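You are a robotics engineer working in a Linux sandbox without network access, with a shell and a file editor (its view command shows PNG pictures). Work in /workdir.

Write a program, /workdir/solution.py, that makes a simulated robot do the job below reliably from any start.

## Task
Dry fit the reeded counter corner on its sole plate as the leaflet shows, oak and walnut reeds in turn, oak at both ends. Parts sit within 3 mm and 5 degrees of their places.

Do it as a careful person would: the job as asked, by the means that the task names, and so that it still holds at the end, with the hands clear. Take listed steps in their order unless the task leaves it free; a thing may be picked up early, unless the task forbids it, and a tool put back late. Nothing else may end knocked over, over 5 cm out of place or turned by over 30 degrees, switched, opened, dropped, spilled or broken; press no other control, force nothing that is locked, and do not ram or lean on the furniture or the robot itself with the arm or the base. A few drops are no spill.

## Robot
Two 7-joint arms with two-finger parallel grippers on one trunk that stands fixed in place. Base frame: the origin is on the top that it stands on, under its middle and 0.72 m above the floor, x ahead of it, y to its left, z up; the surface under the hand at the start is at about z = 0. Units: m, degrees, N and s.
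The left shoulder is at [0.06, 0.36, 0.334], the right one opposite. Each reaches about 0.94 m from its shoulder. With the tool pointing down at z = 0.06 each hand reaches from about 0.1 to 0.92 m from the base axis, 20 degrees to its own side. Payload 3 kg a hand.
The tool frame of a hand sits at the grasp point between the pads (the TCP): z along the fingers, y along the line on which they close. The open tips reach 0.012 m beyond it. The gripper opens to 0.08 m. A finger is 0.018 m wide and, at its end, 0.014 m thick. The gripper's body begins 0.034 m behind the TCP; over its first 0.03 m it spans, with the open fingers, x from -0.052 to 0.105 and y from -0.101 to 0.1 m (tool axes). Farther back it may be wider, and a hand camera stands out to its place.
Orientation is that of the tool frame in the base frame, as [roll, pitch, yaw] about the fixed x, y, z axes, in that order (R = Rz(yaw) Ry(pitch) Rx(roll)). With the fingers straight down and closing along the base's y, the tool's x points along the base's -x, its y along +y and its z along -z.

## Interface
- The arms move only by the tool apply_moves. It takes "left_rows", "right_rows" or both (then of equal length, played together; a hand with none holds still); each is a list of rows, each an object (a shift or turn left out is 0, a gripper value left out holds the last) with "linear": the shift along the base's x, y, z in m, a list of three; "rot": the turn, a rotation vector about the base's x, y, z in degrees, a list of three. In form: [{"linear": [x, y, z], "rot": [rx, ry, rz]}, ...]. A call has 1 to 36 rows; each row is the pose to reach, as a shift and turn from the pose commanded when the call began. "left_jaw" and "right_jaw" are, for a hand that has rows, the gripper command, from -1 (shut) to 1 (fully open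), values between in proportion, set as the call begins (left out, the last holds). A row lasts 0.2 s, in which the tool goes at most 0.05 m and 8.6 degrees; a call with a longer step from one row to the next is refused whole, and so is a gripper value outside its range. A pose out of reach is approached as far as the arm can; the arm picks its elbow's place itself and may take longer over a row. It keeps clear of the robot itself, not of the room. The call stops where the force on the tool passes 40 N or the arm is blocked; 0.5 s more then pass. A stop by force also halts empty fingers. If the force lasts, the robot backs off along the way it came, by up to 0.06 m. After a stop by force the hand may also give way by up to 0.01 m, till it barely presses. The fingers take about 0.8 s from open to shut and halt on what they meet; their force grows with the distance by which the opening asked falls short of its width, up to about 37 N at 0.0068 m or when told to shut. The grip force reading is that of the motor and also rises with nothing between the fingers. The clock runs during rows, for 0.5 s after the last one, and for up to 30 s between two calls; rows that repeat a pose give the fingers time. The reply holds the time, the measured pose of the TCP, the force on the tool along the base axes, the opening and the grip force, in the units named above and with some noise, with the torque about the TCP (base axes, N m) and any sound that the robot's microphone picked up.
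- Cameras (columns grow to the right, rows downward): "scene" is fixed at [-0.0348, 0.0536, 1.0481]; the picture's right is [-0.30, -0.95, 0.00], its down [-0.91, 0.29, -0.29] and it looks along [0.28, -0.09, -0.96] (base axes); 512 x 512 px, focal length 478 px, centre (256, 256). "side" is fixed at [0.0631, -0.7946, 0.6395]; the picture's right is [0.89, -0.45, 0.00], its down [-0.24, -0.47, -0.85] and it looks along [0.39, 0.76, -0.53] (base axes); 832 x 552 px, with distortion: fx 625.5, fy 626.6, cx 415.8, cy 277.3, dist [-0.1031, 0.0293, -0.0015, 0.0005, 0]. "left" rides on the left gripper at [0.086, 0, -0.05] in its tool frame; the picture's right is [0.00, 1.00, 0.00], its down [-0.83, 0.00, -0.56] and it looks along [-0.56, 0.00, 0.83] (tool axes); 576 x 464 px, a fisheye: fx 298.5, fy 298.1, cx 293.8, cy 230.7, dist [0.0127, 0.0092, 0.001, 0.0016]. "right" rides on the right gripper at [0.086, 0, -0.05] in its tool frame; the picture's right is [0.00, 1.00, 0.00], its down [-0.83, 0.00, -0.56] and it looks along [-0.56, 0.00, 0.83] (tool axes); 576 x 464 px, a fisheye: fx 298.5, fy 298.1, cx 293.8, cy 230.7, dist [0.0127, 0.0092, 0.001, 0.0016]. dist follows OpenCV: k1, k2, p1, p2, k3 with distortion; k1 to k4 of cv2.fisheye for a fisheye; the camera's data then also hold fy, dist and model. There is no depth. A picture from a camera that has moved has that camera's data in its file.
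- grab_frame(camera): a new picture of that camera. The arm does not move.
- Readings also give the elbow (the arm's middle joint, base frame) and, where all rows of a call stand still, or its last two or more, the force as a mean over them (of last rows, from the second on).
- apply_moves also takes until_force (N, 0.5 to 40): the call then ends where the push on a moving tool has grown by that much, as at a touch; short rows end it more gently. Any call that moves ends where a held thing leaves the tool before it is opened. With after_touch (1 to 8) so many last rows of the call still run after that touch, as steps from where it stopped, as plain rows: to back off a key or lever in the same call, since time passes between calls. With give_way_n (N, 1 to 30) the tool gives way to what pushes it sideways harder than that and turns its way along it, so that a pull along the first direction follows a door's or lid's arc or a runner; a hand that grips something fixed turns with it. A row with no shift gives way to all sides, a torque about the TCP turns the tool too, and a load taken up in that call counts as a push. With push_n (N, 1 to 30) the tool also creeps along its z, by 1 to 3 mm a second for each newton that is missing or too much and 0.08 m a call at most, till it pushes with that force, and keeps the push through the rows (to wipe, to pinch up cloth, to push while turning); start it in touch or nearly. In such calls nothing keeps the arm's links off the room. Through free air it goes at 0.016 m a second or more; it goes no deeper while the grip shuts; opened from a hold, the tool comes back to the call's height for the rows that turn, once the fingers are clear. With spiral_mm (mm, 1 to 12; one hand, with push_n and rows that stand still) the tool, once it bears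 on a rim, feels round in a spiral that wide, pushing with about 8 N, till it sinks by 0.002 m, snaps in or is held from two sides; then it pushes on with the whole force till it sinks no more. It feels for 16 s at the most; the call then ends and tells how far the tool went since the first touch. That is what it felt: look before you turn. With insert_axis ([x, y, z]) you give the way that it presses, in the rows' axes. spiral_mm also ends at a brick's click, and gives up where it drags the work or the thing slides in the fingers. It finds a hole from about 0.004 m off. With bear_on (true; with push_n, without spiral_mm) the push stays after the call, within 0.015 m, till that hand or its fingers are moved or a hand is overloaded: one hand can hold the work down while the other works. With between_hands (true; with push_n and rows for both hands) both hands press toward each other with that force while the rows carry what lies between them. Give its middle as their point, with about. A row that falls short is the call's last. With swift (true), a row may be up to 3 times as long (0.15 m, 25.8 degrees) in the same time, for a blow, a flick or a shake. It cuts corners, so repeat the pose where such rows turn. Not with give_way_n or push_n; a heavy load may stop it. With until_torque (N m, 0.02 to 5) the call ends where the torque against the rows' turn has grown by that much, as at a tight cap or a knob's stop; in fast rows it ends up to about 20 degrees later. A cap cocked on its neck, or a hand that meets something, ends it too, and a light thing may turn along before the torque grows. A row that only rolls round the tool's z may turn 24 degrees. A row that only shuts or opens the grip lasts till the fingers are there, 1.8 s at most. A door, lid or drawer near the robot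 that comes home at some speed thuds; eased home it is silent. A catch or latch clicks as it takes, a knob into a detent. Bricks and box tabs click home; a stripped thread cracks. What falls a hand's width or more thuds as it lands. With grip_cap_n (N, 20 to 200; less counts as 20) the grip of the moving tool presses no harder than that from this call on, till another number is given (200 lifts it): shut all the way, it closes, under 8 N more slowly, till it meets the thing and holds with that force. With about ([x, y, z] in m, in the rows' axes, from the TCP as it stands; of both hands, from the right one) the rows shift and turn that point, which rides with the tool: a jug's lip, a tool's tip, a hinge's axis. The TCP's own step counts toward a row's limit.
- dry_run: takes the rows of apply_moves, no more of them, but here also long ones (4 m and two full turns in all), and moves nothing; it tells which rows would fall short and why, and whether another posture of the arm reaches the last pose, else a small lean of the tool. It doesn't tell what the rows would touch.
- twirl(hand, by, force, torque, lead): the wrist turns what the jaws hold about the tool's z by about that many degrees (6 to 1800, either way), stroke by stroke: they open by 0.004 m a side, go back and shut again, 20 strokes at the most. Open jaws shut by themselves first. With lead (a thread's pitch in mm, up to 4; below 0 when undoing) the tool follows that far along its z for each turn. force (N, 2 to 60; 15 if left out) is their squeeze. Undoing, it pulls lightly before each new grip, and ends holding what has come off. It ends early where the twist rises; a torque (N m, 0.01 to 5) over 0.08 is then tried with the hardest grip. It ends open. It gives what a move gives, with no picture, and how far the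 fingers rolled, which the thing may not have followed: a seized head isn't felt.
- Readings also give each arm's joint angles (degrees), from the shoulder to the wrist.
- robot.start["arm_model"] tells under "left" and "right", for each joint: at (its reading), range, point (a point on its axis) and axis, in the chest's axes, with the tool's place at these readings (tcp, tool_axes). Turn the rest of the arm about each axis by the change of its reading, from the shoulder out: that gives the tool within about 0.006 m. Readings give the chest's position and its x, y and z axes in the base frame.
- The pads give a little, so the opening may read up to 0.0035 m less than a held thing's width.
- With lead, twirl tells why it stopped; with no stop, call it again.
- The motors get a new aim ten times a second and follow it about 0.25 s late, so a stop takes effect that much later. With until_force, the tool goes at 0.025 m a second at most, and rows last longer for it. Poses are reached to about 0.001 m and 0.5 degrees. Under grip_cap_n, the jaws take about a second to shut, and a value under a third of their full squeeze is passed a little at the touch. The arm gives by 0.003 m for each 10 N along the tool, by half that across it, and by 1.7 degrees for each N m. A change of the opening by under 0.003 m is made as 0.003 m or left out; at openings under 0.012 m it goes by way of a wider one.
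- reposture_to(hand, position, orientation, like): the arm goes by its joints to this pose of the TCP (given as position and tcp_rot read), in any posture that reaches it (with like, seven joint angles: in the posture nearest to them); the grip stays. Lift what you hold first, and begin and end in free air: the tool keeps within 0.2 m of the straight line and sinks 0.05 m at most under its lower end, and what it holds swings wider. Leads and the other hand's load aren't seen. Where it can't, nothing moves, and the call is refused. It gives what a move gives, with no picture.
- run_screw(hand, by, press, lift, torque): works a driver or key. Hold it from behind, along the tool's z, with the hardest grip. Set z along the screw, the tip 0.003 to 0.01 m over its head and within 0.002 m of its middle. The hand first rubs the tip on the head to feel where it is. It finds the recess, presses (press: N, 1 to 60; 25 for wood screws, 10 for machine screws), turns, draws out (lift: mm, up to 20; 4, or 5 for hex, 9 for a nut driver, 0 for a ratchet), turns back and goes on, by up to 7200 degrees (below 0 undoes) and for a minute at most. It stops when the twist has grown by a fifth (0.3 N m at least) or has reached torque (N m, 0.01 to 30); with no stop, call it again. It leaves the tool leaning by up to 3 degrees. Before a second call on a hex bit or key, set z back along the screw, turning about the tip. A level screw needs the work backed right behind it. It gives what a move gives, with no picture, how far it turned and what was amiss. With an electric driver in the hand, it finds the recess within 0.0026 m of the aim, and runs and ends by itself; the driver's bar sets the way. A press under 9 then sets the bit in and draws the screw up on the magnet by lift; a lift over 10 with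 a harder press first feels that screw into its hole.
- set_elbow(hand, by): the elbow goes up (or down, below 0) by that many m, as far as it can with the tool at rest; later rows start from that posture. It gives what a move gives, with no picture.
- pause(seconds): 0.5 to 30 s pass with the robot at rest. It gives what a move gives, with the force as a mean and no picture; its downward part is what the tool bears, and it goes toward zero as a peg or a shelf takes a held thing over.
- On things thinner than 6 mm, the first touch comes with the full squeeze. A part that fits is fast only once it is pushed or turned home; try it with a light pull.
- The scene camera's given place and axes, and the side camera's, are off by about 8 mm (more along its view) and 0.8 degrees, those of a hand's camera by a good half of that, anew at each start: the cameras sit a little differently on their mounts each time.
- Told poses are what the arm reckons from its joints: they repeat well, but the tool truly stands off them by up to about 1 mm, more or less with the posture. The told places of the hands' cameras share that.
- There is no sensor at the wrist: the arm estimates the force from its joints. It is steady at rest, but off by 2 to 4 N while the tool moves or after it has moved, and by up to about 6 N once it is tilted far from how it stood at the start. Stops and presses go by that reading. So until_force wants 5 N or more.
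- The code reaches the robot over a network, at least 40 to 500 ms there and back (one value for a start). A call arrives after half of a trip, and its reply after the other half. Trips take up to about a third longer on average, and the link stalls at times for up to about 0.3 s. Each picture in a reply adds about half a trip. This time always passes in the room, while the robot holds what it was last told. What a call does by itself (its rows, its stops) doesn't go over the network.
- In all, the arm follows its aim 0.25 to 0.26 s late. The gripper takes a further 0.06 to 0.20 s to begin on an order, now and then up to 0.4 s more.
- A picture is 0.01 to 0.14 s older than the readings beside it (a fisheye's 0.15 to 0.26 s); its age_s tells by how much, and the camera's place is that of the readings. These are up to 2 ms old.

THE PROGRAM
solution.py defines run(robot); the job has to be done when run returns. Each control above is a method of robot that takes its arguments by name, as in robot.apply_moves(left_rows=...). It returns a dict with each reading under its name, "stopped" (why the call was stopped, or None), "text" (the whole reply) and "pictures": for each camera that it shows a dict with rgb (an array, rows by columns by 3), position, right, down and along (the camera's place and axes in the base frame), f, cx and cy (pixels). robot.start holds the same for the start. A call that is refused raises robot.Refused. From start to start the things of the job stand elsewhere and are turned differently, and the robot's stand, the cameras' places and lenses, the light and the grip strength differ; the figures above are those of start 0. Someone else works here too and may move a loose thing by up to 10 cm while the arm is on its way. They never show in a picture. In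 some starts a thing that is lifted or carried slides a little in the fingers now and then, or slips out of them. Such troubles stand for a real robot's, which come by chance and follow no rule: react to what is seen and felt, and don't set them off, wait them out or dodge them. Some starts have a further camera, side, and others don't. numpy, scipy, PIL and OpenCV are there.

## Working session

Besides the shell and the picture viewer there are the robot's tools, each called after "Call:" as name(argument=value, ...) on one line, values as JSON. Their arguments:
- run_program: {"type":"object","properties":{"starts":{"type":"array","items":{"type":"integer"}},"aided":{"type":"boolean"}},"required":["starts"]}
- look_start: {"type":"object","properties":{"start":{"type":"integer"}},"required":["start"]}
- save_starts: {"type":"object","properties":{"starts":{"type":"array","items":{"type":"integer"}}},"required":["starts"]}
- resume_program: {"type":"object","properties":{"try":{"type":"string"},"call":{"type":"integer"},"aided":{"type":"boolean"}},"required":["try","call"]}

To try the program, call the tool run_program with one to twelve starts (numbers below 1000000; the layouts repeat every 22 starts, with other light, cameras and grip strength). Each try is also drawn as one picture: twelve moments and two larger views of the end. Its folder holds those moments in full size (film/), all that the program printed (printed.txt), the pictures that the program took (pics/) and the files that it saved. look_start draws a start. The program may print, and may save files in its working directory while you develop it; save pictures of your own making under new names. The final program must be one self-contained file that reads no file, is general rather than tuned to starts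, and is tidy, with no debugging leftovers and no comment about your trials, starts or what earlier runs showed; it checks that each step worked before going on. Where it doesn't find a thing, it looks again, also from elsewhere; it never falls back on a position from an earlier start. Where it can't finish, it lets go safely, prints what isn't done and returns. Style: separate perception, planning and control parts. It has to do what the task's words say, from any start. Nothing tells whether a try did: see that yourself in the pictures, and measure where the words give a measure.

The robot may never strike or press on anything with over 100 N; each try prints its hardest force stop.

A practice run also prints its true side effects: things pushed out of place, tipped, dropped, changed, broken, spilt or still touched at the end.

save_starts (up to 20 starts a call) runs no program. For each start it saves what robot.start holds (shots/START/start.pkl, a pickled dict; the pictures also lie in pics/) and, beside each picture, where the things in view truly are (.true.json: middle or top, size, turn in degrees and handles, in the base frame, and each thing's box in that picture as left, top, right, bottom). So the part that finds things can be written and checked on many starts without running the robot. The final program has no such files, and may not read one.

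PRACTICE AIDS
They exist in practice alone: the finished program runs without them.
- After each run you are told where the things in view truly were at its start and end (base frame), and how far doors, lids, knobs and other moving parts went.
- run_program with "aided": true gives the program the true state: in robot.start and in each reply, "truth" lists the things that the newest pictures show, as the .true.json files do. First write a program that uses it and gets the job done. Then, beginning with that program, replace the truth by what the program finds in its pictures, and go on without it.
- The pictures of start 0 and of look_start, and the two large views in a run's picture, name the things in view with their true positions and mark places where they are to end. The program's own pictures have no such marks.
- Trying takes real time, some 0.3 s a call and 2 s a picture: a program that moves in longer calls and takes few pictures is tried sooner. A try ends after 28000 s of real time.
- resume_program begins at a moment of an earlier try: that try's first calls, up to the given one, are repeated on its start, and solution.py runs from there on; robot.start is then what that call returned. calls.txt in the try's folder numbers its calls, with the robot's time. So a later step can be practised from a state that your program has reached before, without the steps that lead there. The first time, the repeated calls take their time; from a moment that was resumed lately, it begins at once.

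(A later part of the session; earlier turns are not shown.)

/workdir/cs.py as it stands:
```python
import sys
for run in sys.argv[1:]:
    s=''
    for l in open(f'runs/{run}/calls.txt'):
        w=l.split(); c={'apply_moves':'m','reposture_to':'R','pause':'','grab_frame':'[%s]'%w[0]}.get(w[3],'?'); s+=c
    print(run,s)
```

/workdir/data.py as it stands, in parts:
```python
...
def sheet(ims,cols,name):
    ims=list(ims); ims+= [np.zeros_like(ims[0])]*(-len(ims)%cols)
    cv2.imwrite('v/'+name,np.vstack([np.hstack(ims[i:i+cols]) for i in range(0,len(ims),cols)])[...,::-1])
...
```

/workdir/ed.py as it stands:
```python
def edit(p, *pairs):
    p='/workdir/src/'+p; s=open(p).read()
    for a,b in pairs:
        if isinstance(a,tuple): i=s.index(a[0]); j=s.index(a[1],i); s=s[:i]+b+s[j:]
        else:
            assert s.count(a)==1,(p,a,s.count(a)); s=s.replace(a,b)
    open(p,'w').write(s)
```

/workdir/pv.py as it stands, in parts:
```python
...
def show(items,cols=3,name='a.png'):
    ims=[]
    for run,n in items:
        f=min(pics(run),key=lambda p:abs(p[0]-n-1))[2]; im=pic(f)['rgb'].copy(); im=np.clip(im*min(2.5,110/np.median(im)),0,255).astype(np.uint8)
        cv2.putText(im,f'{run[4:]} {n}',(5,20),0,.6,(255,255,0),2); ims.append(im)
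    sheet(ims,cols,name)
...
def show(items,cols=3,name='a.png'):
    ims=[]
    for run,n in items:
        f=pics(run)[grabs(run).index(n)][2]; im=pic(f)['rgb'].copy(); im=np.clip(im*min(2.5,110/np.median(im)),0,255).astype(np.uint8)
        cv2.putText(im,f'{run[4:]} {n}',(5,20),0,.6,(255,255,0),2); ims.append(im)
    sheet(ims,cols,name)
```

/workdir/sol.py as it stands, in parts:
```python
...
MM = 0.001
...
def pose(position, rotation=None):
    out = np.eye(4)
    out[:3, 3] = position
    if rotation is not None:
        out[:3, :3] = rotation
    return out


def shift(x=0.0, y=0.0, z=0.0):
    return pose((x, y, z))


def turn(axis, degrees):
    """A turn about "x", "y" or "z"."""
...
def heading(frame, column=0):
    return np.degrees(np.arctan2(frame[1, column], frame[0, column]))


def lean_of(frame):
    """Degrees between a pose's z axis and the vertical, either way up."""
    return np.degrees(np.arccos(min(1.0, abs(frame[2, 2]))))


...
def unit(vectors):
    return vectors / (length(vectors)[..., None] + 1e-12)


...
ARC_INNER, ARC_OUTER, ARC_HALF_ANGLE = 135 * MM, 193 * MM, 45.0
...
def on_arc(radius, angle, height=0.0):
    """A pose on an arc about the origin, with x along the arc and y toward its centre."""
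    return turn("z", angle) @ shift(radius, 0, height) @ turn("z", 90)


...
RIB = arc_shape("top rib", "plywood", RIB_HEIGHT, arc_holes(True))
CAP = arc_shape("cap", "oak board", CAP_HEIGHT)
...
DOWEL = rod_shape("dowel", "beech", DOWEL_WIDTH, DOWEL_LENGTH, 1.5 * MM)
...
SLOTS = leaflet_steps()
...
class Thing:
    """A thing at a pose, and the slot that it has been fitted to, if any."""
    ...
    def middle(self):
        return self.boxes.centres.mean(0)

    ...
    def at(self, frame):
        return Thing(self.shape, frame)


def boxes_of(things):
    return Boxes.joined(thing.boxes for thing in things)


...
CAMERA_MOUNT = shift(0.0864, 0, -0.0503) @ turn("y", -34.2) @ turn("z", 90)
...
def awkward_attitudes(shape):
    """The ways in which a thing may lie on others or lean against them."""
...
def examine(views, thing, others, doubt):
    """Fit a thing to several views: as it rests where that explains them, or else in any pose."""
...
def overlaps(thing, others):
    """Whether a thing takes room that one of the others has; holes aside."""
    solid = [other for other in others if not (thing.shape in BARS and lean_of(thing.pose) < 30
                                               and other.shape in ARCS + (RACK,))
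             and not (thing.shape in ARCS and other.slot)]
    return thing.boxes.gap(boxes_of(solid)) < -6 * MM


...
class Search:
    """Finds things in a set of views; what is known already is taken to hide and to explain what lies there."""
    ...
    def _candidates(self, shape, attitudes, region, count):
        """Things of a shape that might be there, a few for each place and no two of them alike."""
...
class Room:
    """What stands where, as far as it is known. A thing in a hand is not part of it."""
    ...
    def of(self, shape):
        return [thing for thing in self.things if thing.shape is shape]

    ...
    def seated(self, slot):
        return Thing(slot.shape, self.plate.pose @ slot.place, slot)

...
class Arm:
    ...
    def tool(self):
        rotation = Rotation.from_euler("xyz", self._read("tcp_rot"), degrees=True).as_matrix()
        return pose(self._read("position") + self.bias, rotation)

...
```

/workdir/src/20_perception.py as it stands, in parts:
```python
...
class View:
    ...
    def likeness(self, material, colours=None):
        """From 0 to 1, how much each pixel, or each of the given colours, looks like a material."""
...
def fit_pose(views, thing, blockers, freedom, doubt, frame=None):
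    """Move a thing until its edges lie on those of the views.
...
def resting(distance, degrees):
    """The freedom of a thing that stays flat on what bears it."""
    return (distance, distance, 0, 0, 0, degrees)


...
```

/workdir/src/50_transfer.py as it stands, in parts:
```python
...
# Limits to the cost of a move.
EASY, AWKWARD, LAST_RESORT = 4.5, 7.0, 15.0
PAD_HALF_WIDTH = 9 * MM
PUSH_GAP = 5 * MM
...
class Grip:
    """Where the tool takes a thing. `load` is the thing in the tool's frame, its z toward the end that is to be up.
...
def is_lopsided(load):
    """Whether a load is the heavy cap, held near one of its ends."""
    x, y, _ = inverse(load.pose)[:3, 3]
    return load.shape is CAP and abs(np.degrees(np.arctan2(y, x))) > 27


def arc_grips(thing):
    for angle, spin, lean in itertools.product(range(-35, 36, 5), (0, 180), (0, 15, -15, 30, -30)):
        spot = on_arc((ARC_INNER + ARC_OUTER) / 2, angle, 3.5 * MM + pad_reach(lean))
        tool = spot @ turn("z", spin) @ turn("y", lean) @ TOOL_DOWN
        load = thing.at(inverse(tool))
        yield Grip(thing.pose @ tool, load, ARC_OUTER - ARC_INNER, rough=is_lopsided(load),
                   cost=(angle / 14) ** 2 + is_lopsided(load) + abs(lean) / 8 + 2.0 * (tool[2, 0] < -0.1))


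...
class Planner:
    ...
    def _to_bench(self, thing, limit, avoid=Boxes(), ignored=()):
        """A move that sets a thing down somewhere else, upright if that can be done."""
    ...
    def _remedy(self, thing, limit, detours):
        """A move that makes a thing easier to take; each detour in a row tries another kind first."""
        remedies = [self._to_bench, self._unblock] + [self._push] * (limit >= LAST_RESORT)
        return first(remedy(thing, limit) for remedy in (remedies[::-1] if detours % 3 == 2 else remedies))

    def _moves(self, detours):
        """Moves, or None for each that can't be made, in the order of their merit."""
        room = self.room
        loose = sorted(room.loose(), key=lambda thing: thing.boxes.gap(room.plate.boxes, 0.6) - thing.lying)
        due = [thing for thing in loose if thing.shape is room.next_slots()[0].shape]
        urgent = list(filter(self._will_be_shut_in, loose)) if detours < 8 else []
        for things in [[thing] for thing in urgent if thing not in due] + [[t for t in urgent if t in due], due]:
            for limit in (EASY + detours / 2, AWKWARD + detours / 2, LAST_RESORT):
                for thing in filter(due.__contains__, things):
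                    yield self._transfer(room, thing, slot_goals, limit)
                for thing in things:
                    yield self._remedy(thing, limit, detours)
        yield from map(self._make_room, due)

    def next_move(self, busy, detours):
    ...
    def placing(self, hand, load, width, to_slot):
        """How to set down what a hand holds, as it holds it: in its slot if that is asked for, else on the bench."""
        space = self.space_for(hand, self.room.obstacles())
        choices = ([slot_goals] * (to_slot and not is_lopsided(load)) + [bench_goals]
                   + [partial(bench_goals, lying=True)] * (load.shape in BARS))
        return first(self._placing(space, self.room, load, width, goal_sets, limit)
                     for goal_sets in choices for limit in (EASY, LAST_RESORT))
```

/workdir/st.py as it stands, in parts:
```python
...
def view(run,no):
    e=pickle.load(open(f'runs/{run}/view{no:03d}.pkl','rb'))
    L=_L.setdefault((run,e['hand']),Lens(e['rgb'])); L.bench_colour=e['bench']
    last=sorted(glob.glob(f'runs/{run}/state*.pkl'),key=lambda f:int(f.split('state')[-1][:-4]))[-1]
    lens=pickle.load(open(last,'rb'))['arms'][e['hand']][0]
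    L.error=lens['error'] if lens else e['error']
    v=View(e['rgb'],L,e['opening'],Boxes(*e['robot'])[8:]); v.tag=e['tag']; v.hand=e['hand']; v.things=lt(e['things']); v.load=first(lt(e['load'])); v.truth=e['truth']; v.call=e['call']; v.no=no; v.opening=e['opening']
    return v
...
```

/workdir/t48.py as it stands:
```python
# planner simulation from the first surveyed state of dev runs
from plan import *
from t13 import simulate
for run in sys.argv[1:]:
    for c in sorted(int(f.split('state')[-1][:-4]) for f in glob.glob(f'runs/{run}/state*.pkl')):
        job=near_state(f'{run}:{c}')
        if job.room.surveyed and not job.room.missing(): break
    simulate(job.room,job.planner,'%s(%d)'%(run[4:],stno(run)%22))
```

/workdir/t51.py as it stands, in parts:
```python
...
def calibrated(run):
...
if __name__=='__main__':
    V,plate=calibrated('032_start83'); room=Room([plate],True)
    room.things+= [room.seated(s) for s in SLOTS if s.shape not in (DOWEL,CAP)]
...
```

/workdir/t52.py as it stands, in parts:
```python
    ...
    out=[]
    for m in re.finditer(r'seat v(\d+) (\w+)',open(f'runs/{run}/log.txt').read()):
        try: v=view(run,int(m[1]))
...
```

View /workdir/v/a.png

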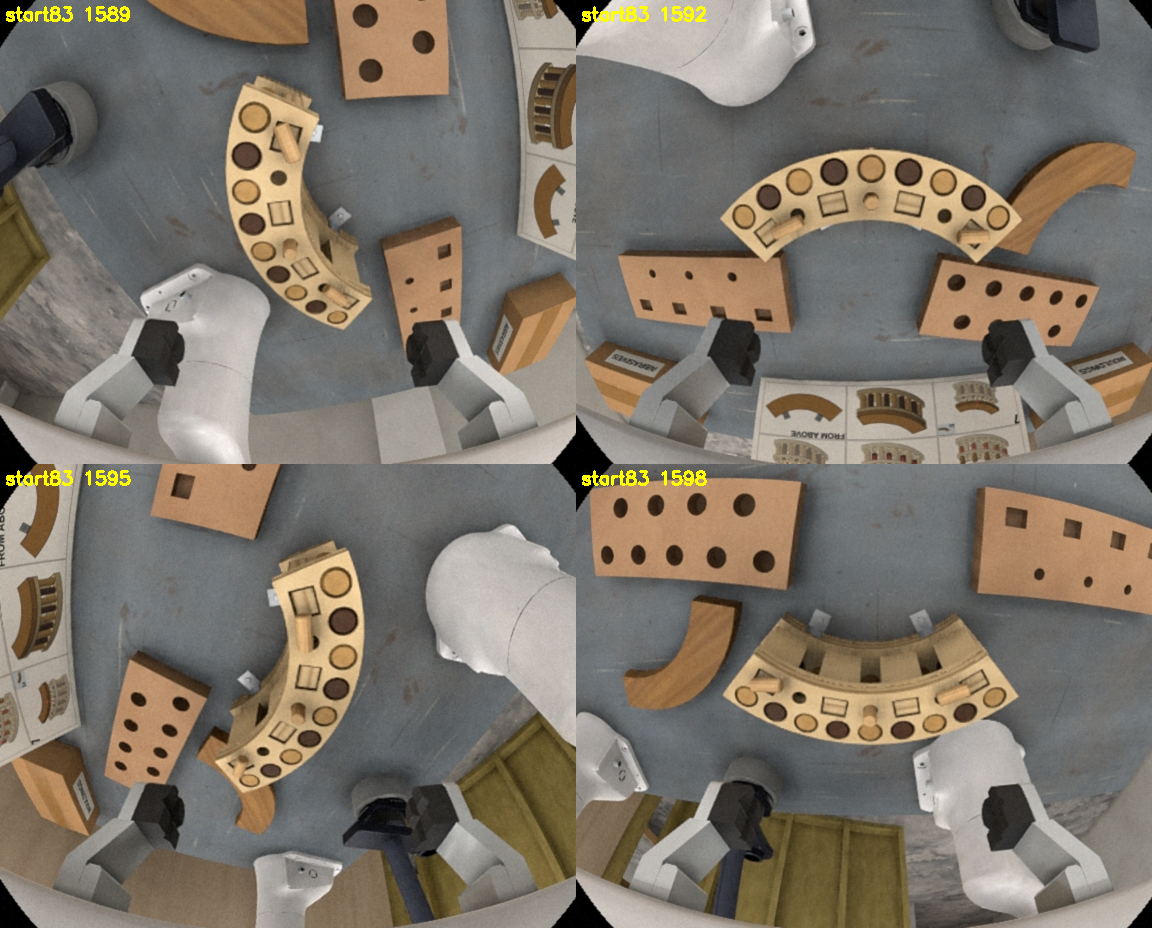

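```bash
cd /workdir; export OMP_NUM_THREADS=1; sed -n 1,276p src/20_perception.py | grep -n "def likeness" -B22 -A22; cat > t54.py <<'E'
from t51 import *
V,plate=calibrated('032_start83'); room=Room([plate],True)
room.things+= [room.seated(s) for s in SLOTS if s.shape not in (DOWEL,CAP)]
D=[room.seated(s) for s in SLOTS if s.shape is DOWEL]
views=[V(n,0.08) for n in (1589,1592,1595,1598)]
room.things+=D[1:2]
S=Search(views,room.things)
lying=[shift(z=0.118)@turn('z',a)@turn('x',90) for a in range(0,180,12)]
for att in (lying,awkward_attitudes(DOWEL)):
  print()
  for k,t in enumerate(S._candidates(DOWEL,att,(0.0,0.5,-0.45,0.05),14)):
    f=examine(views,t,room.things,7*MM); u=t.at(f.pose)
    print(k,t.middle.round(3),round(lean_of(t.pose)),round(heading(t.pose,2)),'->',u.middle.round(3),round(lean_of(u.pose)),round(heading(u.pose,2)),'%.2f/%d'%(f.support,f.count),overlaps(t,room.things),overlaps(u,room.things))
sheet([np.uint8(255*np.repeat(v.likeness(DOWEL.material,v.image)[...,None],3,2)) for v in views[:2]],2,'a.png')
E
python3 t54.py
```

```text
64-
65-    @property
66-    def camera(self):
67-        return self.told @ self.lens.error
68-
69-    @property
70-    def eye(self):
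71-        return self.camera[:3, 3]
72-
73-    def project(self, points):
74-        return self.lens.project(carry(inverse(self.camera), points))
75-
76-    def _bench_colour(self):
77-        """The log colour of the bench top, which is cooler than what stands on it and darker than the leaflet."""
78-        spots = lattice(np.arange(0.1, 0.6, 0.01), np.arange(-0.4, 0.4, 0.01), [0])
79-        colours = np.log(self.colours(spots[self.sees(spots, Boxes())]) + 4)
80-        warmth = colours[:, 0] - colours[:, 2]
81-        return np.median(colours[warmth < np.percentile(warmth, 40)], 0)
82-
83-    def colours(self, points):
84-        return lookup(self.image, self.project(points)[None])[0] if len(points) else np.zeros((0, 3))
85-
86:    def likeness(self, material, colours=None):
87-        """From 0 to 1, how much each pixel, or each of the given colours, looks like a material."""
88-        logs = np.log((self.image if colours is None else colours) + 4) - self.lens.bench_colour
89-        red, yellow = np.moveaxis(-np.diff(logs), -1, 0)
90-        measures = np.degrees(np.arctan2(yellow, red)), np.hypot(red, yellow), logs[..., 1]
91-        like = 1.0
92-        for values, (low, high), blur in zip(measures, MATERIALS[material], (2.5, 0.04, 0.1)):
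93-            like = like * ramp(values, low - blur, low + blur) * ramp(-values, -high - blur, -high + blur)
94-        return like
95-
96-    def sees(self, points, blockers, slack=1 * MM):
97-        """Which points lie in the picture with neither the robot nor a blocker in front of them."""
98-        seen = self.lens.covers(self.project(points))
99-        rays = points[seen] - self.eye
100-        seen[seen] = (self.robot + blockers).hits(self.eye, unit(rays)) > length(rays) - slack
101-        return seen
102-
103-    def depths(self, boxes):
104-        """A half-size picture of the distance to the nearest of the boxes."""
105-        rays = self.lens.coarse_rays
106-        return boxes.placed(inverse(self.camera)).hits(np.zeros(3), rays.reshape(-1, 3)).reshape(rays.shape[:2])
107-
108-

0 [ 0.203 -0.193  0.118] 90 66 -> [ 0.201 -0.192  0.11 ] 85 103 0.53/63 False True
1 [ 0.269 -0.301  0.118] 90 66 -> [ 0.273 -0.301  0.118] 90 54 0.28/151 False False
2 [ 0.203 -0.202  0.118] 90 -66 -> [ 0.201 -0.205  0.111] 89 -103 0.00/68 False True
3 [ 0.281 -0.106  0.118] 90 66 -> [ 0.276 -0.11   0.113] 89 51 0.46/131 False True
4 [ 0.206 -0.184  0.118] 90 -30 -> [ 0.208 -0.186  0.118] 90 -30 0.20/144 False False
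5 [ 0.491 -0.244  0.118] 90 -66 -> [ 0.495 -0.243  0.118] 90 -63 0.07/89 False False
6 [ 0.242 -0.31   0.118] 90 -66 -> [ 0.24  -0.309  0.112] 79 -49 0.50/93 False True
7 [ 0.218 -0.133  0.118] 90 42 -> [ 0.214 -0.133  0.111] 72 68 0.43/69 False True
8 [ 0.254 -0.313  0.118] 90 18 -> [ 0.251 -0.31   0.118] 90 19 0.30/152 False False
9 [ 0.209 -0.148  0.118] 90 -90 -> [ 0.209 -0.145  0.118] 90 -105 0.22/151 False False
10 [ 0.278 -0.103  0.118] 90 -66 -> [ 0.275 -0.098  0.111] 80 -45 0.63/92 False True
11 [ 0.263 -0.31   0.118] 90 66 -> [ 0.269 -0.306  0.11 ] 88 46 0.00/67 False True
12 [ 0.218 -0.274  0.118] 90 -78 -> [ 0.216 -0.271  0.118] 90 -90 0.22/148 False False
13 [ 0.206 -0.214  0.118] 90 30 -> [ 0.209 -0.213  0.118] 90 23 0.22/145 False False

0 [ 0.302 -0.043  0.02 ] 15 -54 -> [ 0.298 -0.042  0.02 ] 15 -56 0.26/57 False False
1 [ 0.281 -0.109  0.083] 30 -78 -> [ 0.282 -0.109  0.083] 30 -85 0.15/28 False False
2 [0.242 0.047 0.027] 45 -78 -> [0.24  0.044 0.027] 45 -88 0.32/38 False False
3 [ 0.281 -0.109  0.083] 90 78 -> [ 0.276 -0.109  0.083] 90 82 0.16/34 False True
4 [0.302 0.002 0.02 ] 75 -54 -> [0.302 0.002 0.02 ] 75 -36 0.47/67 False False
5 [0.305 0.008 0.013] 75 -54 -> [0.304 0.007 0.013] 75 -32 0.47/67 False False
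6 [ 0.311 -0.004  0.02 ] 45 -78 -> [ 0.31  -0.002  0.02 ] 45 -85 0.37/46 False False
7 [ 0.251 -0.181  0.083] 45 90 -> [ 0.248 -0.177  0.083] 45 97 0.28/48 False False
8 [ 0.452 -0.424  0.118] 60 114 -> [ 0.453 -0.422  0.118] 60 119 0.00/11 False False
9 [ 0.302 -0.046  0.027] 15 -126 -> [ 0.3   -0.043  0.027] 15 -122 0.29/60 False False
10 [0.257 0.035 0.02 ] 45 -78 -> [0.255 0.032 0.02 ] 45 -78 0.37/36 False False
11 [ 0.278 -0.112  0.083] 45 30 -> [ 0.281 -0.112  0.083] 45 44 0.16/48 False False
12 [ 0.308 -0.01   0.027] 45 -78 -> [ 0.311 -0.007  0.027] 45 -82 0.28/48 False False
13 [ 0.299 -0.043  0.034] 15 -30 -> [ 0.295 -0.043  0.034] 15 -26 0.24/74 False False
```

View /workdir/v/a.png

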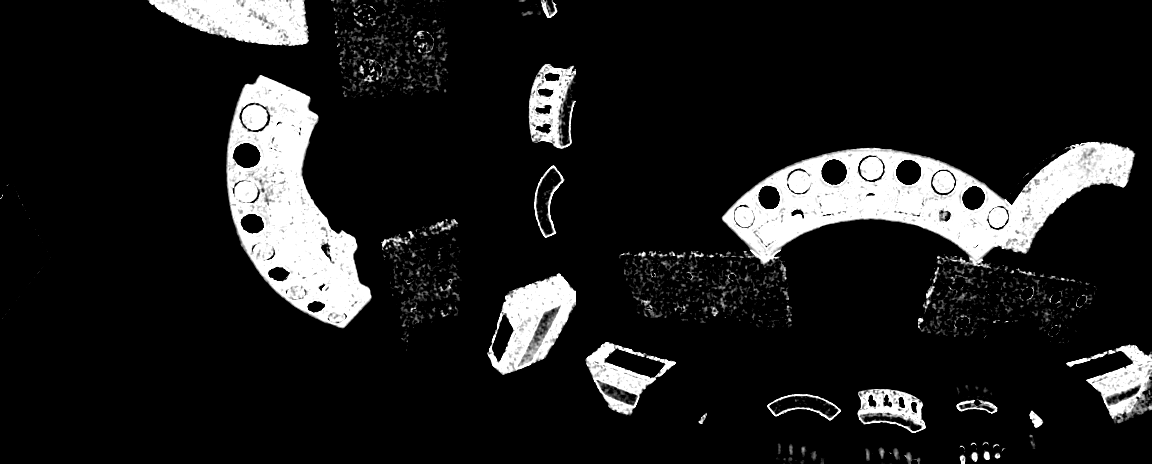

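```bash
cd /workdir; export OMP_NUM_THREADS=1; python3 - <<'E'
from ed import edit
edit('50_transfer.py',
('''EASY, AWKWARD, LAST_RESORT = 4.5, 7.0, 15.0
''','''EASY, AWKWARD, HARD, LAST_RESORT = 4.5, 7.0, 15.0, 30.0
'''),
('abs(np.degrees(np.arctan2(y, x))) > 27','abs(np.degrees(np.arctan2(y, x))) > 22'),
('''        yield Grip(thing.pose @ tool, load, ARC_OUTER - ARC_INNER, rough=is_lopsided(load),
                   cost=(angle / 14) ** 2 + is_lopsided(load) + abs(lean) / 8 + 2.0 * (tool[2, 0] < -0.1))
''','''        cost = (angle / 14) ** 2 + abs(lean) / 8 + 2.0 * (tool[2, 0] < -0.1) + 12.0 * is_lopsided(load)
        yield Grip(thing.pose @ tool, load, ARC_OUTER - ARC_INNER, cost=cost, rough=is_lopsided(load))
'''),
('(limit >= LAST_RESORT)','(limit >= HARD)'),
('''AWKWARD + detours / 2, LAST_RESORT):''','''AWKWARD + detours / 2, HARD):'''),
('''                    yield self._remedy(thing, limit, detours)
''','''                    yield self._remedy(thing, limit, detours)
            yield from (self._to_bench(thing, LAST_RESORT) for thing in things if thing.shape is CAP)
'''),
('for limit in (EASY, LAST_RESORT))','for limit in (EASY, HARD))'))
E
./build.sh; (T=300; timeout 400 python3 t48.py 031_start71 025_start56 > o1.txt 2>&1) & cat > t55.py <<'E'
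from t51 import *
V,plate=calibrated('032_start83'); room=Room([plate],True)
room.things+= [room.seated(s) for s in SLOTS if s.shape not in (DOWEL,CAP)]
D=[room.seated(s) for s in SLOTS if s.shape is DOWEL]
views=[V(n,0.08) for n in (1589,1592,1595,1598)]
room.things+=D[1:2]
rib=room.of(RIB)[0]; B=boxes_of(room.things); out=[]; t0=time.time()
for r,a,h in itertools.product(np.arange(141,190,8)*MM,np.arange(-42,43,3),range(0,180,30)):
    t=Thing(DOWEL,rib.pose@on_arc(r,a,0.018+0.006)@turn('z',h)@turn('x',90))
    f=fit_pose(views,t,B,resting(5*MM,15),5*MM); out.append((f.support,f.count,t.at(f.pose)))
print(time.time()-t0,len(out))
for s,c,u in sorted(out,key=lambda o:-o[0])[:25]: print('%.2f %d'%(s,c),u.middle.round(3),round(heading(u.pose,2))%180)
E
timeout 400 python3 t55.py; wait; cat o1.txt; grep -n "^def fit_pose" -B48 -A45 src/20_perception.py
```

```text
141.54710292816162 1218
0.82 154 [ 0.254 -0.269  0.118] 113
0.82 154 [ 0.254 -0.269  0.118] 113
0.76 154 [ 0.254 -0.269  0.118] 114
0.74 151 [ 0.263 -0.112  0.118] 93
0.73 151 [ 0.263 -0.112  0.118] 90
0.54 155 [ 0.262 -0.285  0.118] 125
0.52 155 [ 0.259 -0.279  0.118] 120
0.47 151 [ 0.263 -0.115  0.118] 93
0.47 156 [ 0.254 -0.269  0.118] 125
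0.44 151 [ 0.263 -0.118  0.118] 89
0.43 150 [ 0.251 -0.096  0.118] 75
0.42 152 [ 0.238 -0.226  0.118] 106
0.42 158 [ 0.271 -0.117  0.118] 27
0.41 152 [ 0.252 -0.269  0.118] 98
0.41 152 [ 0.258 -0.282  0.118] 104
0.41 152 [ 0.237 -0.172  0.118] 81
0.41 149 [ 0.263 -0.102  0.118] 91
0.40 153 [ 0.277 -0.099  0.118] 132
0.40 149 [ 0.244 -0.105  0.118] 138
0.40 157 [ 0.269 -0.115  0.118] 44
0.40 149 [ 0.248 -0.307  0.118] 41
0.40 148 [ 0.249 -0.097  0.118] 84
0.40 154 [ 0.269 -0.295  0.118] 127
0.40 150 [ 0.263 -0.102  0.118] 86
0.39 147 [ 0.21  -0.203  0.118] 79
start71(5): PUSH cap:r 0.0/0.9/0.0 lean27 8s[ 0.26 -0.34  0.01] | stud:l 2.3/0.0/0.0 lean15 | dowe:r 0.0/0.6/1.0 | 15s
start56(12): PARK cap:l 22.7/0.0/0.0 lean15 15s[ 0.37 -0.3   0.04] | PARK dowe:l 0.0/0.0/0.0[ 0.44 -0.08  0.01] | PARK top :r 2.6/0.0/0.0[0.26 0.32 0.01] | stud:l 1.3/0.0/0.0 lean30 | stud:r 1.3/0.0/1.0 lean29 | top :r 2.0/0.0/0.6 | oak :l 0.0/0.8/0.5 | dowe:r 11.0/0.7/0.1 lean55 55s | 83s
166-    if shape.bright:
167-        strength = darkening
168-    else:
169-        like = view.likeness(shape.material, inside)
170-        own = unit((inside * (like[..., None] + 0.01)).sum(1))[:, None]
171-        shading = dot(slopes, own)
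172-        tinting = length(slopes - shading[..., None] * own)
173-        strength = np.where(outline[:, None], np.hypot(2.5 * tinting, 0.3 * shading), darkening) * (0.3 + 0.7 * like)
174-
175-    peaks = (strength >= np.roll(strength, 1, 1)) & (strength > np.roll(strength, -1, 1)) & (np.abs(steps) <= reach)
176-    best = (peaks * strength * np.exp(-0.5 * (steps / (0.7 * reach)) ** 2)).argmax(1).clip(1, len(steps) - 2)
177-    rows = np.arange(len(best))
178-    before, top, after = (strength[rows, best + k] for k in (-1, 0, 1))
179-    offsets = steps[best] + 0.25 * np.clip((before - after) / (before - 2 * top + after - 1e-9), -1, 1)
180-    sharp = ramp(top, 0.025, 0.07) * peaks[rows, best]
181-    return Trace(view, shape.edges[index, 0], normals, pixels + normals * offsets[:, None], weights, sharp)
182-
183-
184-def trust(trace, misses, tolerance):
185-    """Weights that fade out faint edges and strays; neighbouring samples err alike, so each counts little."""
186-    return trace.weights * trace.sharp / (1 + (misses / tolerance) ** 2) ** 2
187-
188-
189-def tolerance_of(misses):
190-    return max(0.7, 2.0 * np.median(np.abs(misses)))
191-
192-
193-def narrowing(doubt):
194-    return [doubt, doubt / 1.5, doubt / 2.5, min(doubt / 4, 1.5 * MM), min(doubt / 4, 1 * MM)]
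195-
196-
197-@dataclass
198-class Fit:
199-    """A fitted pose, the share of its visible edges that the pictures bear out, and how many those are."""
200-    pose: np.ndarray
201-    support: float
202-    count: float
203-
204-    def holds(self, support=0.5):
205-        return self.support > support and self.count > 8
206-
207-
208-def support_of(traces, frame):
209-    total = sum(t.weights.sum() for t in traces)
210-    borne = sum((t.weights * t.sharp * ramp(-np.abs(t.misses(frame)[1]), -1.6, -0.8)).sum() for t in traces)
211-    return Fit(frame, borne / max(total, 1e-9), total)
212-
213-
214:def fit_pose(views, thing, blockers, freedom, doubt, frame=None):
215-    """Move a thing until its edges lie on those of the views.
216-
217-    `freedom` tells how far it may be expected to shift (m) and turn (degrees) along and about
218-    the axes of `frame`, which by default are the base's axes through its middle.
219-    """
220-    frame = pose(thing.middle) if frame is None else frame
221-    stiffness = np.diag(1 / np.maximum(np.r_[freedom[:3], np.radians(freedom[3:])], 1e-7) ** 2)
222-    start, moved, traces = inverse(frame) @ thing.pose, EYE, []
223-    for reach in narrowing(doubt):
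224-        now = thing.at(frame @ moved @ start)
225-        traces = [t for t in (trace_edges(v, now, blockers, reach) for v in views) if t]
226-        for _ in range(3 if traces else 0):
227-            matrix, vector = stiffness.copy(), -stiffness @ untwist(moved)
228-            for trace in traces:
229-                world, misses, slopes = trace.misses(frame @ moved @ start)
230-                slopes = slopes @ frame[:3, :3]
231-                rows = np.c_[slopes, cross(carry(inverse(frame), world), slopes)]
232-                weighted = rows.T * trust(trace, misses, tolerance_of(misses))
233-                matrix, vector = matrix + weighted @ rows, vector + weighted @ misses
234-            moved = twist(np.linalg.solve(matrix, vector)) @ moved
235-    fit = support_of(traces, frame @ moved @ start)
236-    if thing.shape.round:
237-        unspun = pose(fit.pose[:3, 3], thing.pose[:3, :3])
238-        fit.pose = tipped(unspun, fit.pose[:3, 3], thing.pose[:3, 2], fit.pose[:3, 2])
239-    return fit
240-
241-
242-def resting(distance, degrees):
243-    """The freedom of a thing that stays flat on what bears it."""
244-    return (distance, distance, 0, 0, 0, degrees)
245-
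246-
247-def calibrate(views, plate, blockers):
248-    """Learn how a camera sits on its mount from views of the sole plate, and return the plate's fit."""
249-    lens = views[0].lens
250-    stiffness = np.diag(1 / np.r_[[0.008] * 3, np.radians([0.8] * 3), 1.0, 1.0, 1.0] ** 2)
251-    frame, middle = plate.pose, pose(plate.middle)
252-    for doubt in (12 * MM, 4 * MM):
253-        traces = []
254-        for view in views:
255-            alone = fit_pose([view], plate.at(frame), blockers, (doubt, doubt, doubt / 2, 0.7, 0.7, 4), doubt)
256-            if alone.holds(0.7) and alone.count > 120:
257-                traces.append(trace_edges(view, plate.at(alone.pose), blockers, 1 * MM))
258-        if len(traces) < 3:
259-            return Fit(frame, 0.0, 0.0)
```

```bash
cd /workdir; export OMP_NUM_THREADS=1; grep -n "^DOWEL\b\|^DOWEL =\|def bar_shape\|def round_bar\|RIB_HEIGHT\|def on_arc" -A3 src/10_models.py | head -70; python3 -c "
from sol import *
print(DOWEL.skin.round(4)*1000, RIB.size, [ (s.entry,s.drop) for s in SLOTS[-2:]])"; python3 - <<'E'
from pv import *
from t51 import calibrated
import sys
for run,pre,post in (('032_start78',None,None),):
    import subprocess; print(subprocess.run(['python3','cs.py',run,'032_start85'],capture_output=True,text=True).stdout)
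E
```

```text
9:PLATE_HEIGHT, RIB_HEIGHT, CAP_HEIGHT = 24 * MM, 18 * MM, 22 * MM
10-STUD_LENGTH, STUD_WIDTH, STUD_THICKNESS = 102 * MM, 40 * MM, 18 * MM
11-TENON_LENGTH, TENON_WIDTH = 16 * MM, 22 * MM
12-REED_LENGTH, REED_WIDTH, REED_DEPTH, REED_BORE = 105 * MM, 21.6 * MM, 18 * MM, 22.8 * MM
--
43:def on_arc(radius, angle, height=0.0):
44-    """A pose on an arc about the origin, with x along the arc and y toward its centre."""
45-    return turn("z", angle) @ shift(radius, 0, height) @ turn("z", 90)
46-
--
186:RIB = arc_shape("top rib", "plywood", RIB_HEIGHT, arc_holes(True))
187-CAP = arc_shape("cap", "oak board", CAP_HEIGHT)
188-STUD = stud_shape()
189-OAK_REED = rod_shape("oak reed", "oak", REED_WIDTH, REED_LENGTH, 2.0 * MM)
--
191:DOWEL = rod_shape("dowel", "beech", DOWEL_WIDTH, DOWEL_LENGTH, 1.5 * MM)
192-RACK = block_shape("rack", "fibreboard", 0.270, 0.110, RACK_HEIGHT)
193-CARTON = block_shape("carton", "card", 0.230, 0.140, 0.070)
194-LEAFLET = leaflet_shape()
--
219:    rib_top, reed_foot = rib_foot + RIB_HEIGHT, PLATE_HEIGHT - REED_DEPTH
220-    studs = [Slot(STUD, on_arc(STUD_RADIUS, a, (PLATE_HEIGHT + rib_foot) / 2), TENON_LENGTH, 7 * MM, PLATE)
221-             for a in sorted(STUD_ANGLES, key=abs, reverse=True)]
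222-    oak, walnut = ([Slot(shape, on_arc(REED_RADIUS, a, reed_foot + REED_LENGTH / 2), rib_top - reed_foot, 50 * MM, RIB)
[[ 0.   0.   0. ]
 [ 0.   0.  -2.7]
 [ 0.   0.   2.7]
 [ 0.   0.  -5.3]
 [ 0.   0.   5.3]
 [ 0.   0.  -8. ]
 [ 0.   0.   8. ]] (0.057999999999999996, 0.057999999999999996, 0.018000000000000002) [(0.012, 0.008), (0.016, 0.005)]
032_start78 mmRR[6]R[9]R[12]RR[16]RRRR[22]R[25]RR[29]R[32]R[35]RR[39]RRR[44]R[47]R[50]R[53]R[56]RRR[61]R[64]R[67]R[70]m[73]mmmm[79]RRmmmm[87]R[90]m[93]mmmmRm[101]mmm[106]RRRm[112]m[115]mmmm[121]mRm[126]mmm[131]RRR[136]m[139]mmmmRRm[148]mmmmmm[156]RR[160]m[163]mmmmRm[171]mmmmmmmmmmmmmmmmmmmmmmmmmmmmmmmmm[206]mmmmmmmmmmmmmmmmmmmmmmmmmmmmmmmmm[241]mmmmmmmmmmmmmmmmmmmmmmmmmmmmmmmmmRm[278]mmmmmmmmmmmmmmmmmmmmmmmmmmmmmmmmm[313]mmmmmmmmmmmmmmmmmmmmmmmmmmmmmmmmm[348]mRRm[354]mmmmmmmmmmmmmmmmmmmmmmmmmmmmmmmmm[389]mmmmmmmmmmmmmmmmmmmmmmmmmmmmmmmmm[424]mRm[429]mmmmmm[437]RR[441]R[444]R[447]R[450]R[453]m[456]mmmmRm[464]mmmmmm[472]RRR[477]m[480]mmmmRm[488]mmmmmm[496]R[499]m[502]mmmm[508]Rmm[513]mmmmmmm[522]mmmmmm[530]R[533]m[536]mmmmRm[544]mmmmmmmmRm[556]m[559]mmmmRm[567]mmmmmmmmRm[579]m[582]mmmmRm[590]mmmmmmmmRRR[603]m[606]mmmmRm[614]mmmmmmmmRm[626]m[629]mmmmRm[637]mmmmmmmmRm[649]m[652]mmmmRm[660]mmmmmmmmRm[672]m[675]mmmmRm[683]mmmmmmmmRRRRm[698]m[701]mmmmRm[709]mmmmmmmmRRRm[723]m[726]mmmmRm[734]mmmmmmmmRm[746]m[749]mmmmRm[757]mmmmmm[765]RRm[770]m[773]mmmmmRRm[783]mmmmmm[791]RRRm[797]m[800]mmmmRm[808]mmmmmm[816]RRR[821]m[824]mmmm[830]RRmm[836]mmmmmm[844]RR
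032_start85 mmRR[6]R[9]R[12]RR[16]RRRR[22]R[25]RR[29]R[32]R[35]RR[39]RRR[44]R[47]R[50]R[53]R[56]RR[60]R[63]RR[67]RR[71]m[74]mmmmRm[82]mmm[87]R[90]m[93]mmmmRm[101]mmm[106]R[109]m[112]mmmmRRR[121]RR[125]R[128]R[131]RRm[136]m[139]mmmmRm[147]mmm[152]R[155]m[158]mmmmRRmm[168]mmmmmmmmmmmmmmmmmmmmmmmmmmmmmmmmm[203]mmmmmm[211]RR[215]m[218]mmmmRm[226]mmmmmm[234]R[237]m[240]mmmmRRRR[250]R[253]R[256]R[259]RRm[264]m[267]mmmmRm[275]mmm[280]R[283]m[286]mmmmRRm[295]mmm[300]RR[304]m[307]mmmmRm[315]mmmmmm[323]RRRR[329]m[332]mmmmRRm[341]mmm[346]RRR[351]m[354]mmmmRm[362]mmm[367]R[370]m[373]mmmmRRm[382]mmm[387]R[390]m[393]mmmmRm[401]mmm[406]R[409]m[412]mRRR[418]R[421]R[424]R[427]R[430]m[433]mmmmmm[441]R[444]R[447]R[450]R[453]R[456]m[459]mmmmmm[467]R[470]m[473]mmmm[479]Rm[483]mmm[488]R[491]m[494]mmmR[500]m[503]mmmmmmmmR[514]R[517]R[520]R[523]Rm[527]m[530]mmmmmmmmR[541]R[544]R[547]R[550]Rm[554]m[557]mmmmmm[565]RR[569]m[572]mmmmmR[580]R[583]R[586]R[589]Rm[593]m[596]mmmmRRm[605]mmm[610]RRR[615]m[618]mmmmRRm[627]mmmmmm[635]RRRR[641]m[644]mmmmm[651]Rmm[656]mmmmmm[664]R[667]m[670]mmmmRR[678]R[681]RR[685]R[688]RRm[693]m[696]mmmmRm[704]mmmmmmmmRR[716]m[719]mmmmRm[727]mmmmmmmmRm[739]m[742]mmmmRm[750]mmmmmmmmRm[762]m[765]mmmmRm[773]mmmmmmmmRm[785]m[788]mmmmRm[796]mmmmmmmmRm[808]m[811]mmmmRm[819]mmmmmmmmRm[831]m[834]mmmmRm[842]mmmmmmmmRm[854]m[857]mmmmRm[865]mmmmmmmmRm[877]m[880]mmmmRm[888]mmmmmmmmRm[900]m[903]mmmmRm[911]mmmmmm[919]R[922]m[925]mmmmRm[933]mmmmmm[941]R[944]m[947]mmmmRm[955]mmmmmm[963]RRRm[969]m[972]mmmm[978]Rmm[983]mmmmmm[991]R
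```

```bash
cd /workdir; python3 -c "
from pv import *
show([('032_start78',n) for n in (160,163,171,206,278,348,354,424,429)])"; sed -n 168,212p runs/032_start78/calls.txt | awk '{printf "%s ",$2}'
```

```text
402.0 404.1 405.7 406.2 412.2 414.0 416.2 417.8 420.1 421.6 423.8 425.5 427.7 429.4 431.5 433.1 435.3 436.9 439.1 440.7 442.9 444.6 446.8 448.3 450.5 452.3 454.5 456.3 458.5 460.1 462.4 464.2 466.5 468.1 470.1 472.0 473.3 474.8 475.4 481.1 483.1 485.2 486.8 488.9 490.5 
```

View /workdir/v/a.png

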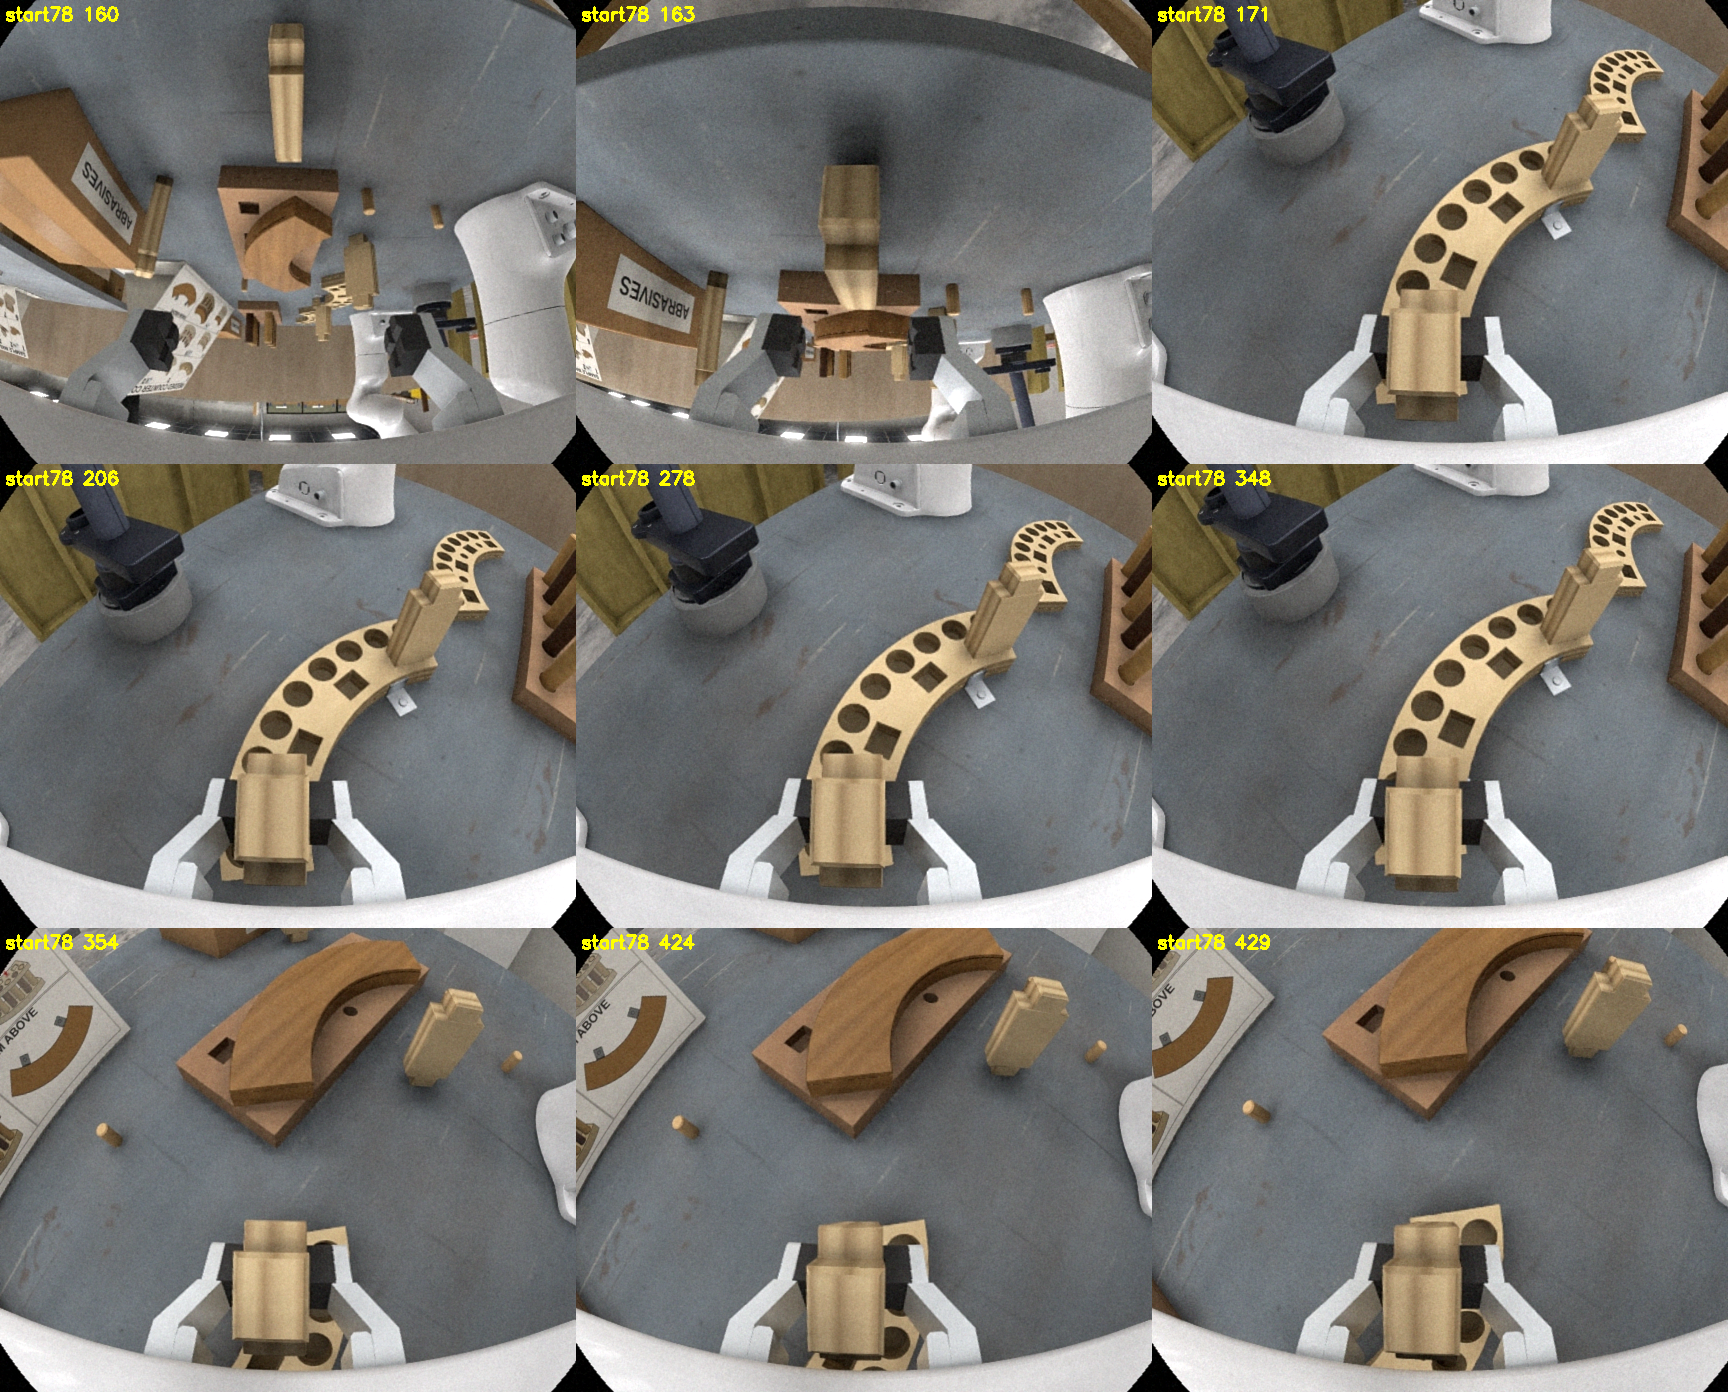

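```bash
cd /workdir; export OMP_NUM_THREADS=1; cat > t56.py <<'E'
from st import *
import re
for run in sys.argv[1:]:
    L=open(f'runs/{run}/log.txt').read().split('\n')
    for i,l in enumerate(L):
        m=re.search(r'PLAN.* stud .*slot\d.*lean (\d+)',l)
        if m and int(m[1])>5:
            j=i+1; blk=[]
            while j<len(L) and 'PLAN' not in L[j]: blk.append(L[j]); j+=1
            loads=[re.search(r'load v(\d+) (\[.*\]) sup (\S+) n (\d+)',b) for b in blk]; loads=[x for x in loads if x]
            if not loads: continue
            v=view(run,int(loads[0][1])); ld=v.load
            ray=unit(ld.middle-CAMERA_MOUNT[:3,3]); ang=np.degrees(np.arccos(abs(ray@ld.pose[:3,2])))
            print(run,'v'+loads[0][1],'view angle %.0f'%ang,'moves',sum('move' in b for b in blk),[(re.sub(r' +',' ',x[2]),x[3],x[4]) for x in loads][:3])
E
python3 t56.py $(ls -d runs/017_* runs/02[45]_* runs/031_* | cut -d/ -f2) 2>&1 | cut -c1-220
```

```text
017_start6 v36 view angle 35 moves 3 [('[ 0.69 0.19 -0.36 0.3 -0.18 0.6 ]', '0.85', '134')]
017_start8 v24 view angle 12 moves 3 [('[-0.9 0.28 -0.66 0.02 -0.58 0.06]', '0.71', '82')]
024_start28 v41 view angle 35 moves 3 [('[ 0.65 -0.06 -0. -0.12 -0.5 0.07]', '0.82', '134')]
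024_start32 v32 view angle 35 moves 3 [('[ 1.01 0.06 -0.68 0.01 0.02 -0.16]', '0.81', '130')]
024_start33 v29 view angle 12 moves 3 [('[ 0.94 0.02 0.33 -0.03 0.18 -0.1 ]', '0.88', '96')]
024_start34 v29 view angle 74 moves 3 [('[-0.4 0.1 -0.04 -0.05 0.45 -0.07]', '0.86', '116')]
024_start34 v33 view angle 0 moves 3 [('[-0.52 0.1 -1.04 0.05 -0.09 0.16]', '0.81', '75')]
025_start44 v24 view angle 89 moves 3 [('[-0.07 0.3 0.2 0.5 0.08 -0.07]', '0.96', '116')]
025_start53 v30 view angle 74 moves 4 [('[ 1.26 0.31 0.3 -0.03 -0.4 0.19]', '0.99', '119')]
025_start54 v32 view angle 35 moves 3 [('[ 0.48 0.26 -0.45 0.13 -0.01 0.21]', '0.89', '132')]
025_start55 v29 view angle 12 moves 3 [('[ 0.8 0.39 -0.35 -0.1 0.17 -0.16]', '0.76', '89')]
025_start56 v34 view angle 74 moves 3 [('[-0.53 0.05 0.1 -0.09 0.22 -0.09]', '0.76', '115')]
025_start56 v38 view angle 0 moves 12 [('[ 0.43 0.04 -1.13 0.16 -2.86 0.08]', '0.69', '75')]
025_start62 v42 view angle 74 moves 3 [('[ 0.82 0.64 0.1 0.27 -0.2 0.07]', '0.92', '117')]
025_start63 v28 view angle 12 moves 3 [('[-0.02 0.08 -0.48 -0.03 -0.4 0.05]', '0.77', '92')]
031_start67 v30 view angle 89 moves 3 [('[ 0.15 0.46 1.03 0.32 -0.47 -0.18]', '0.94', '115')]
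031_start71 v54 view angle 12 moves 3 [('[-0.11 0.14 -1.1 0.09 0.05 0.12]', '0.76', '74')]
031_start72 v41 view angle 35 moves 3 [('[-0.01 0.06 0.33 -0.21 0.25 0.41]', '0.87', '135')]
```

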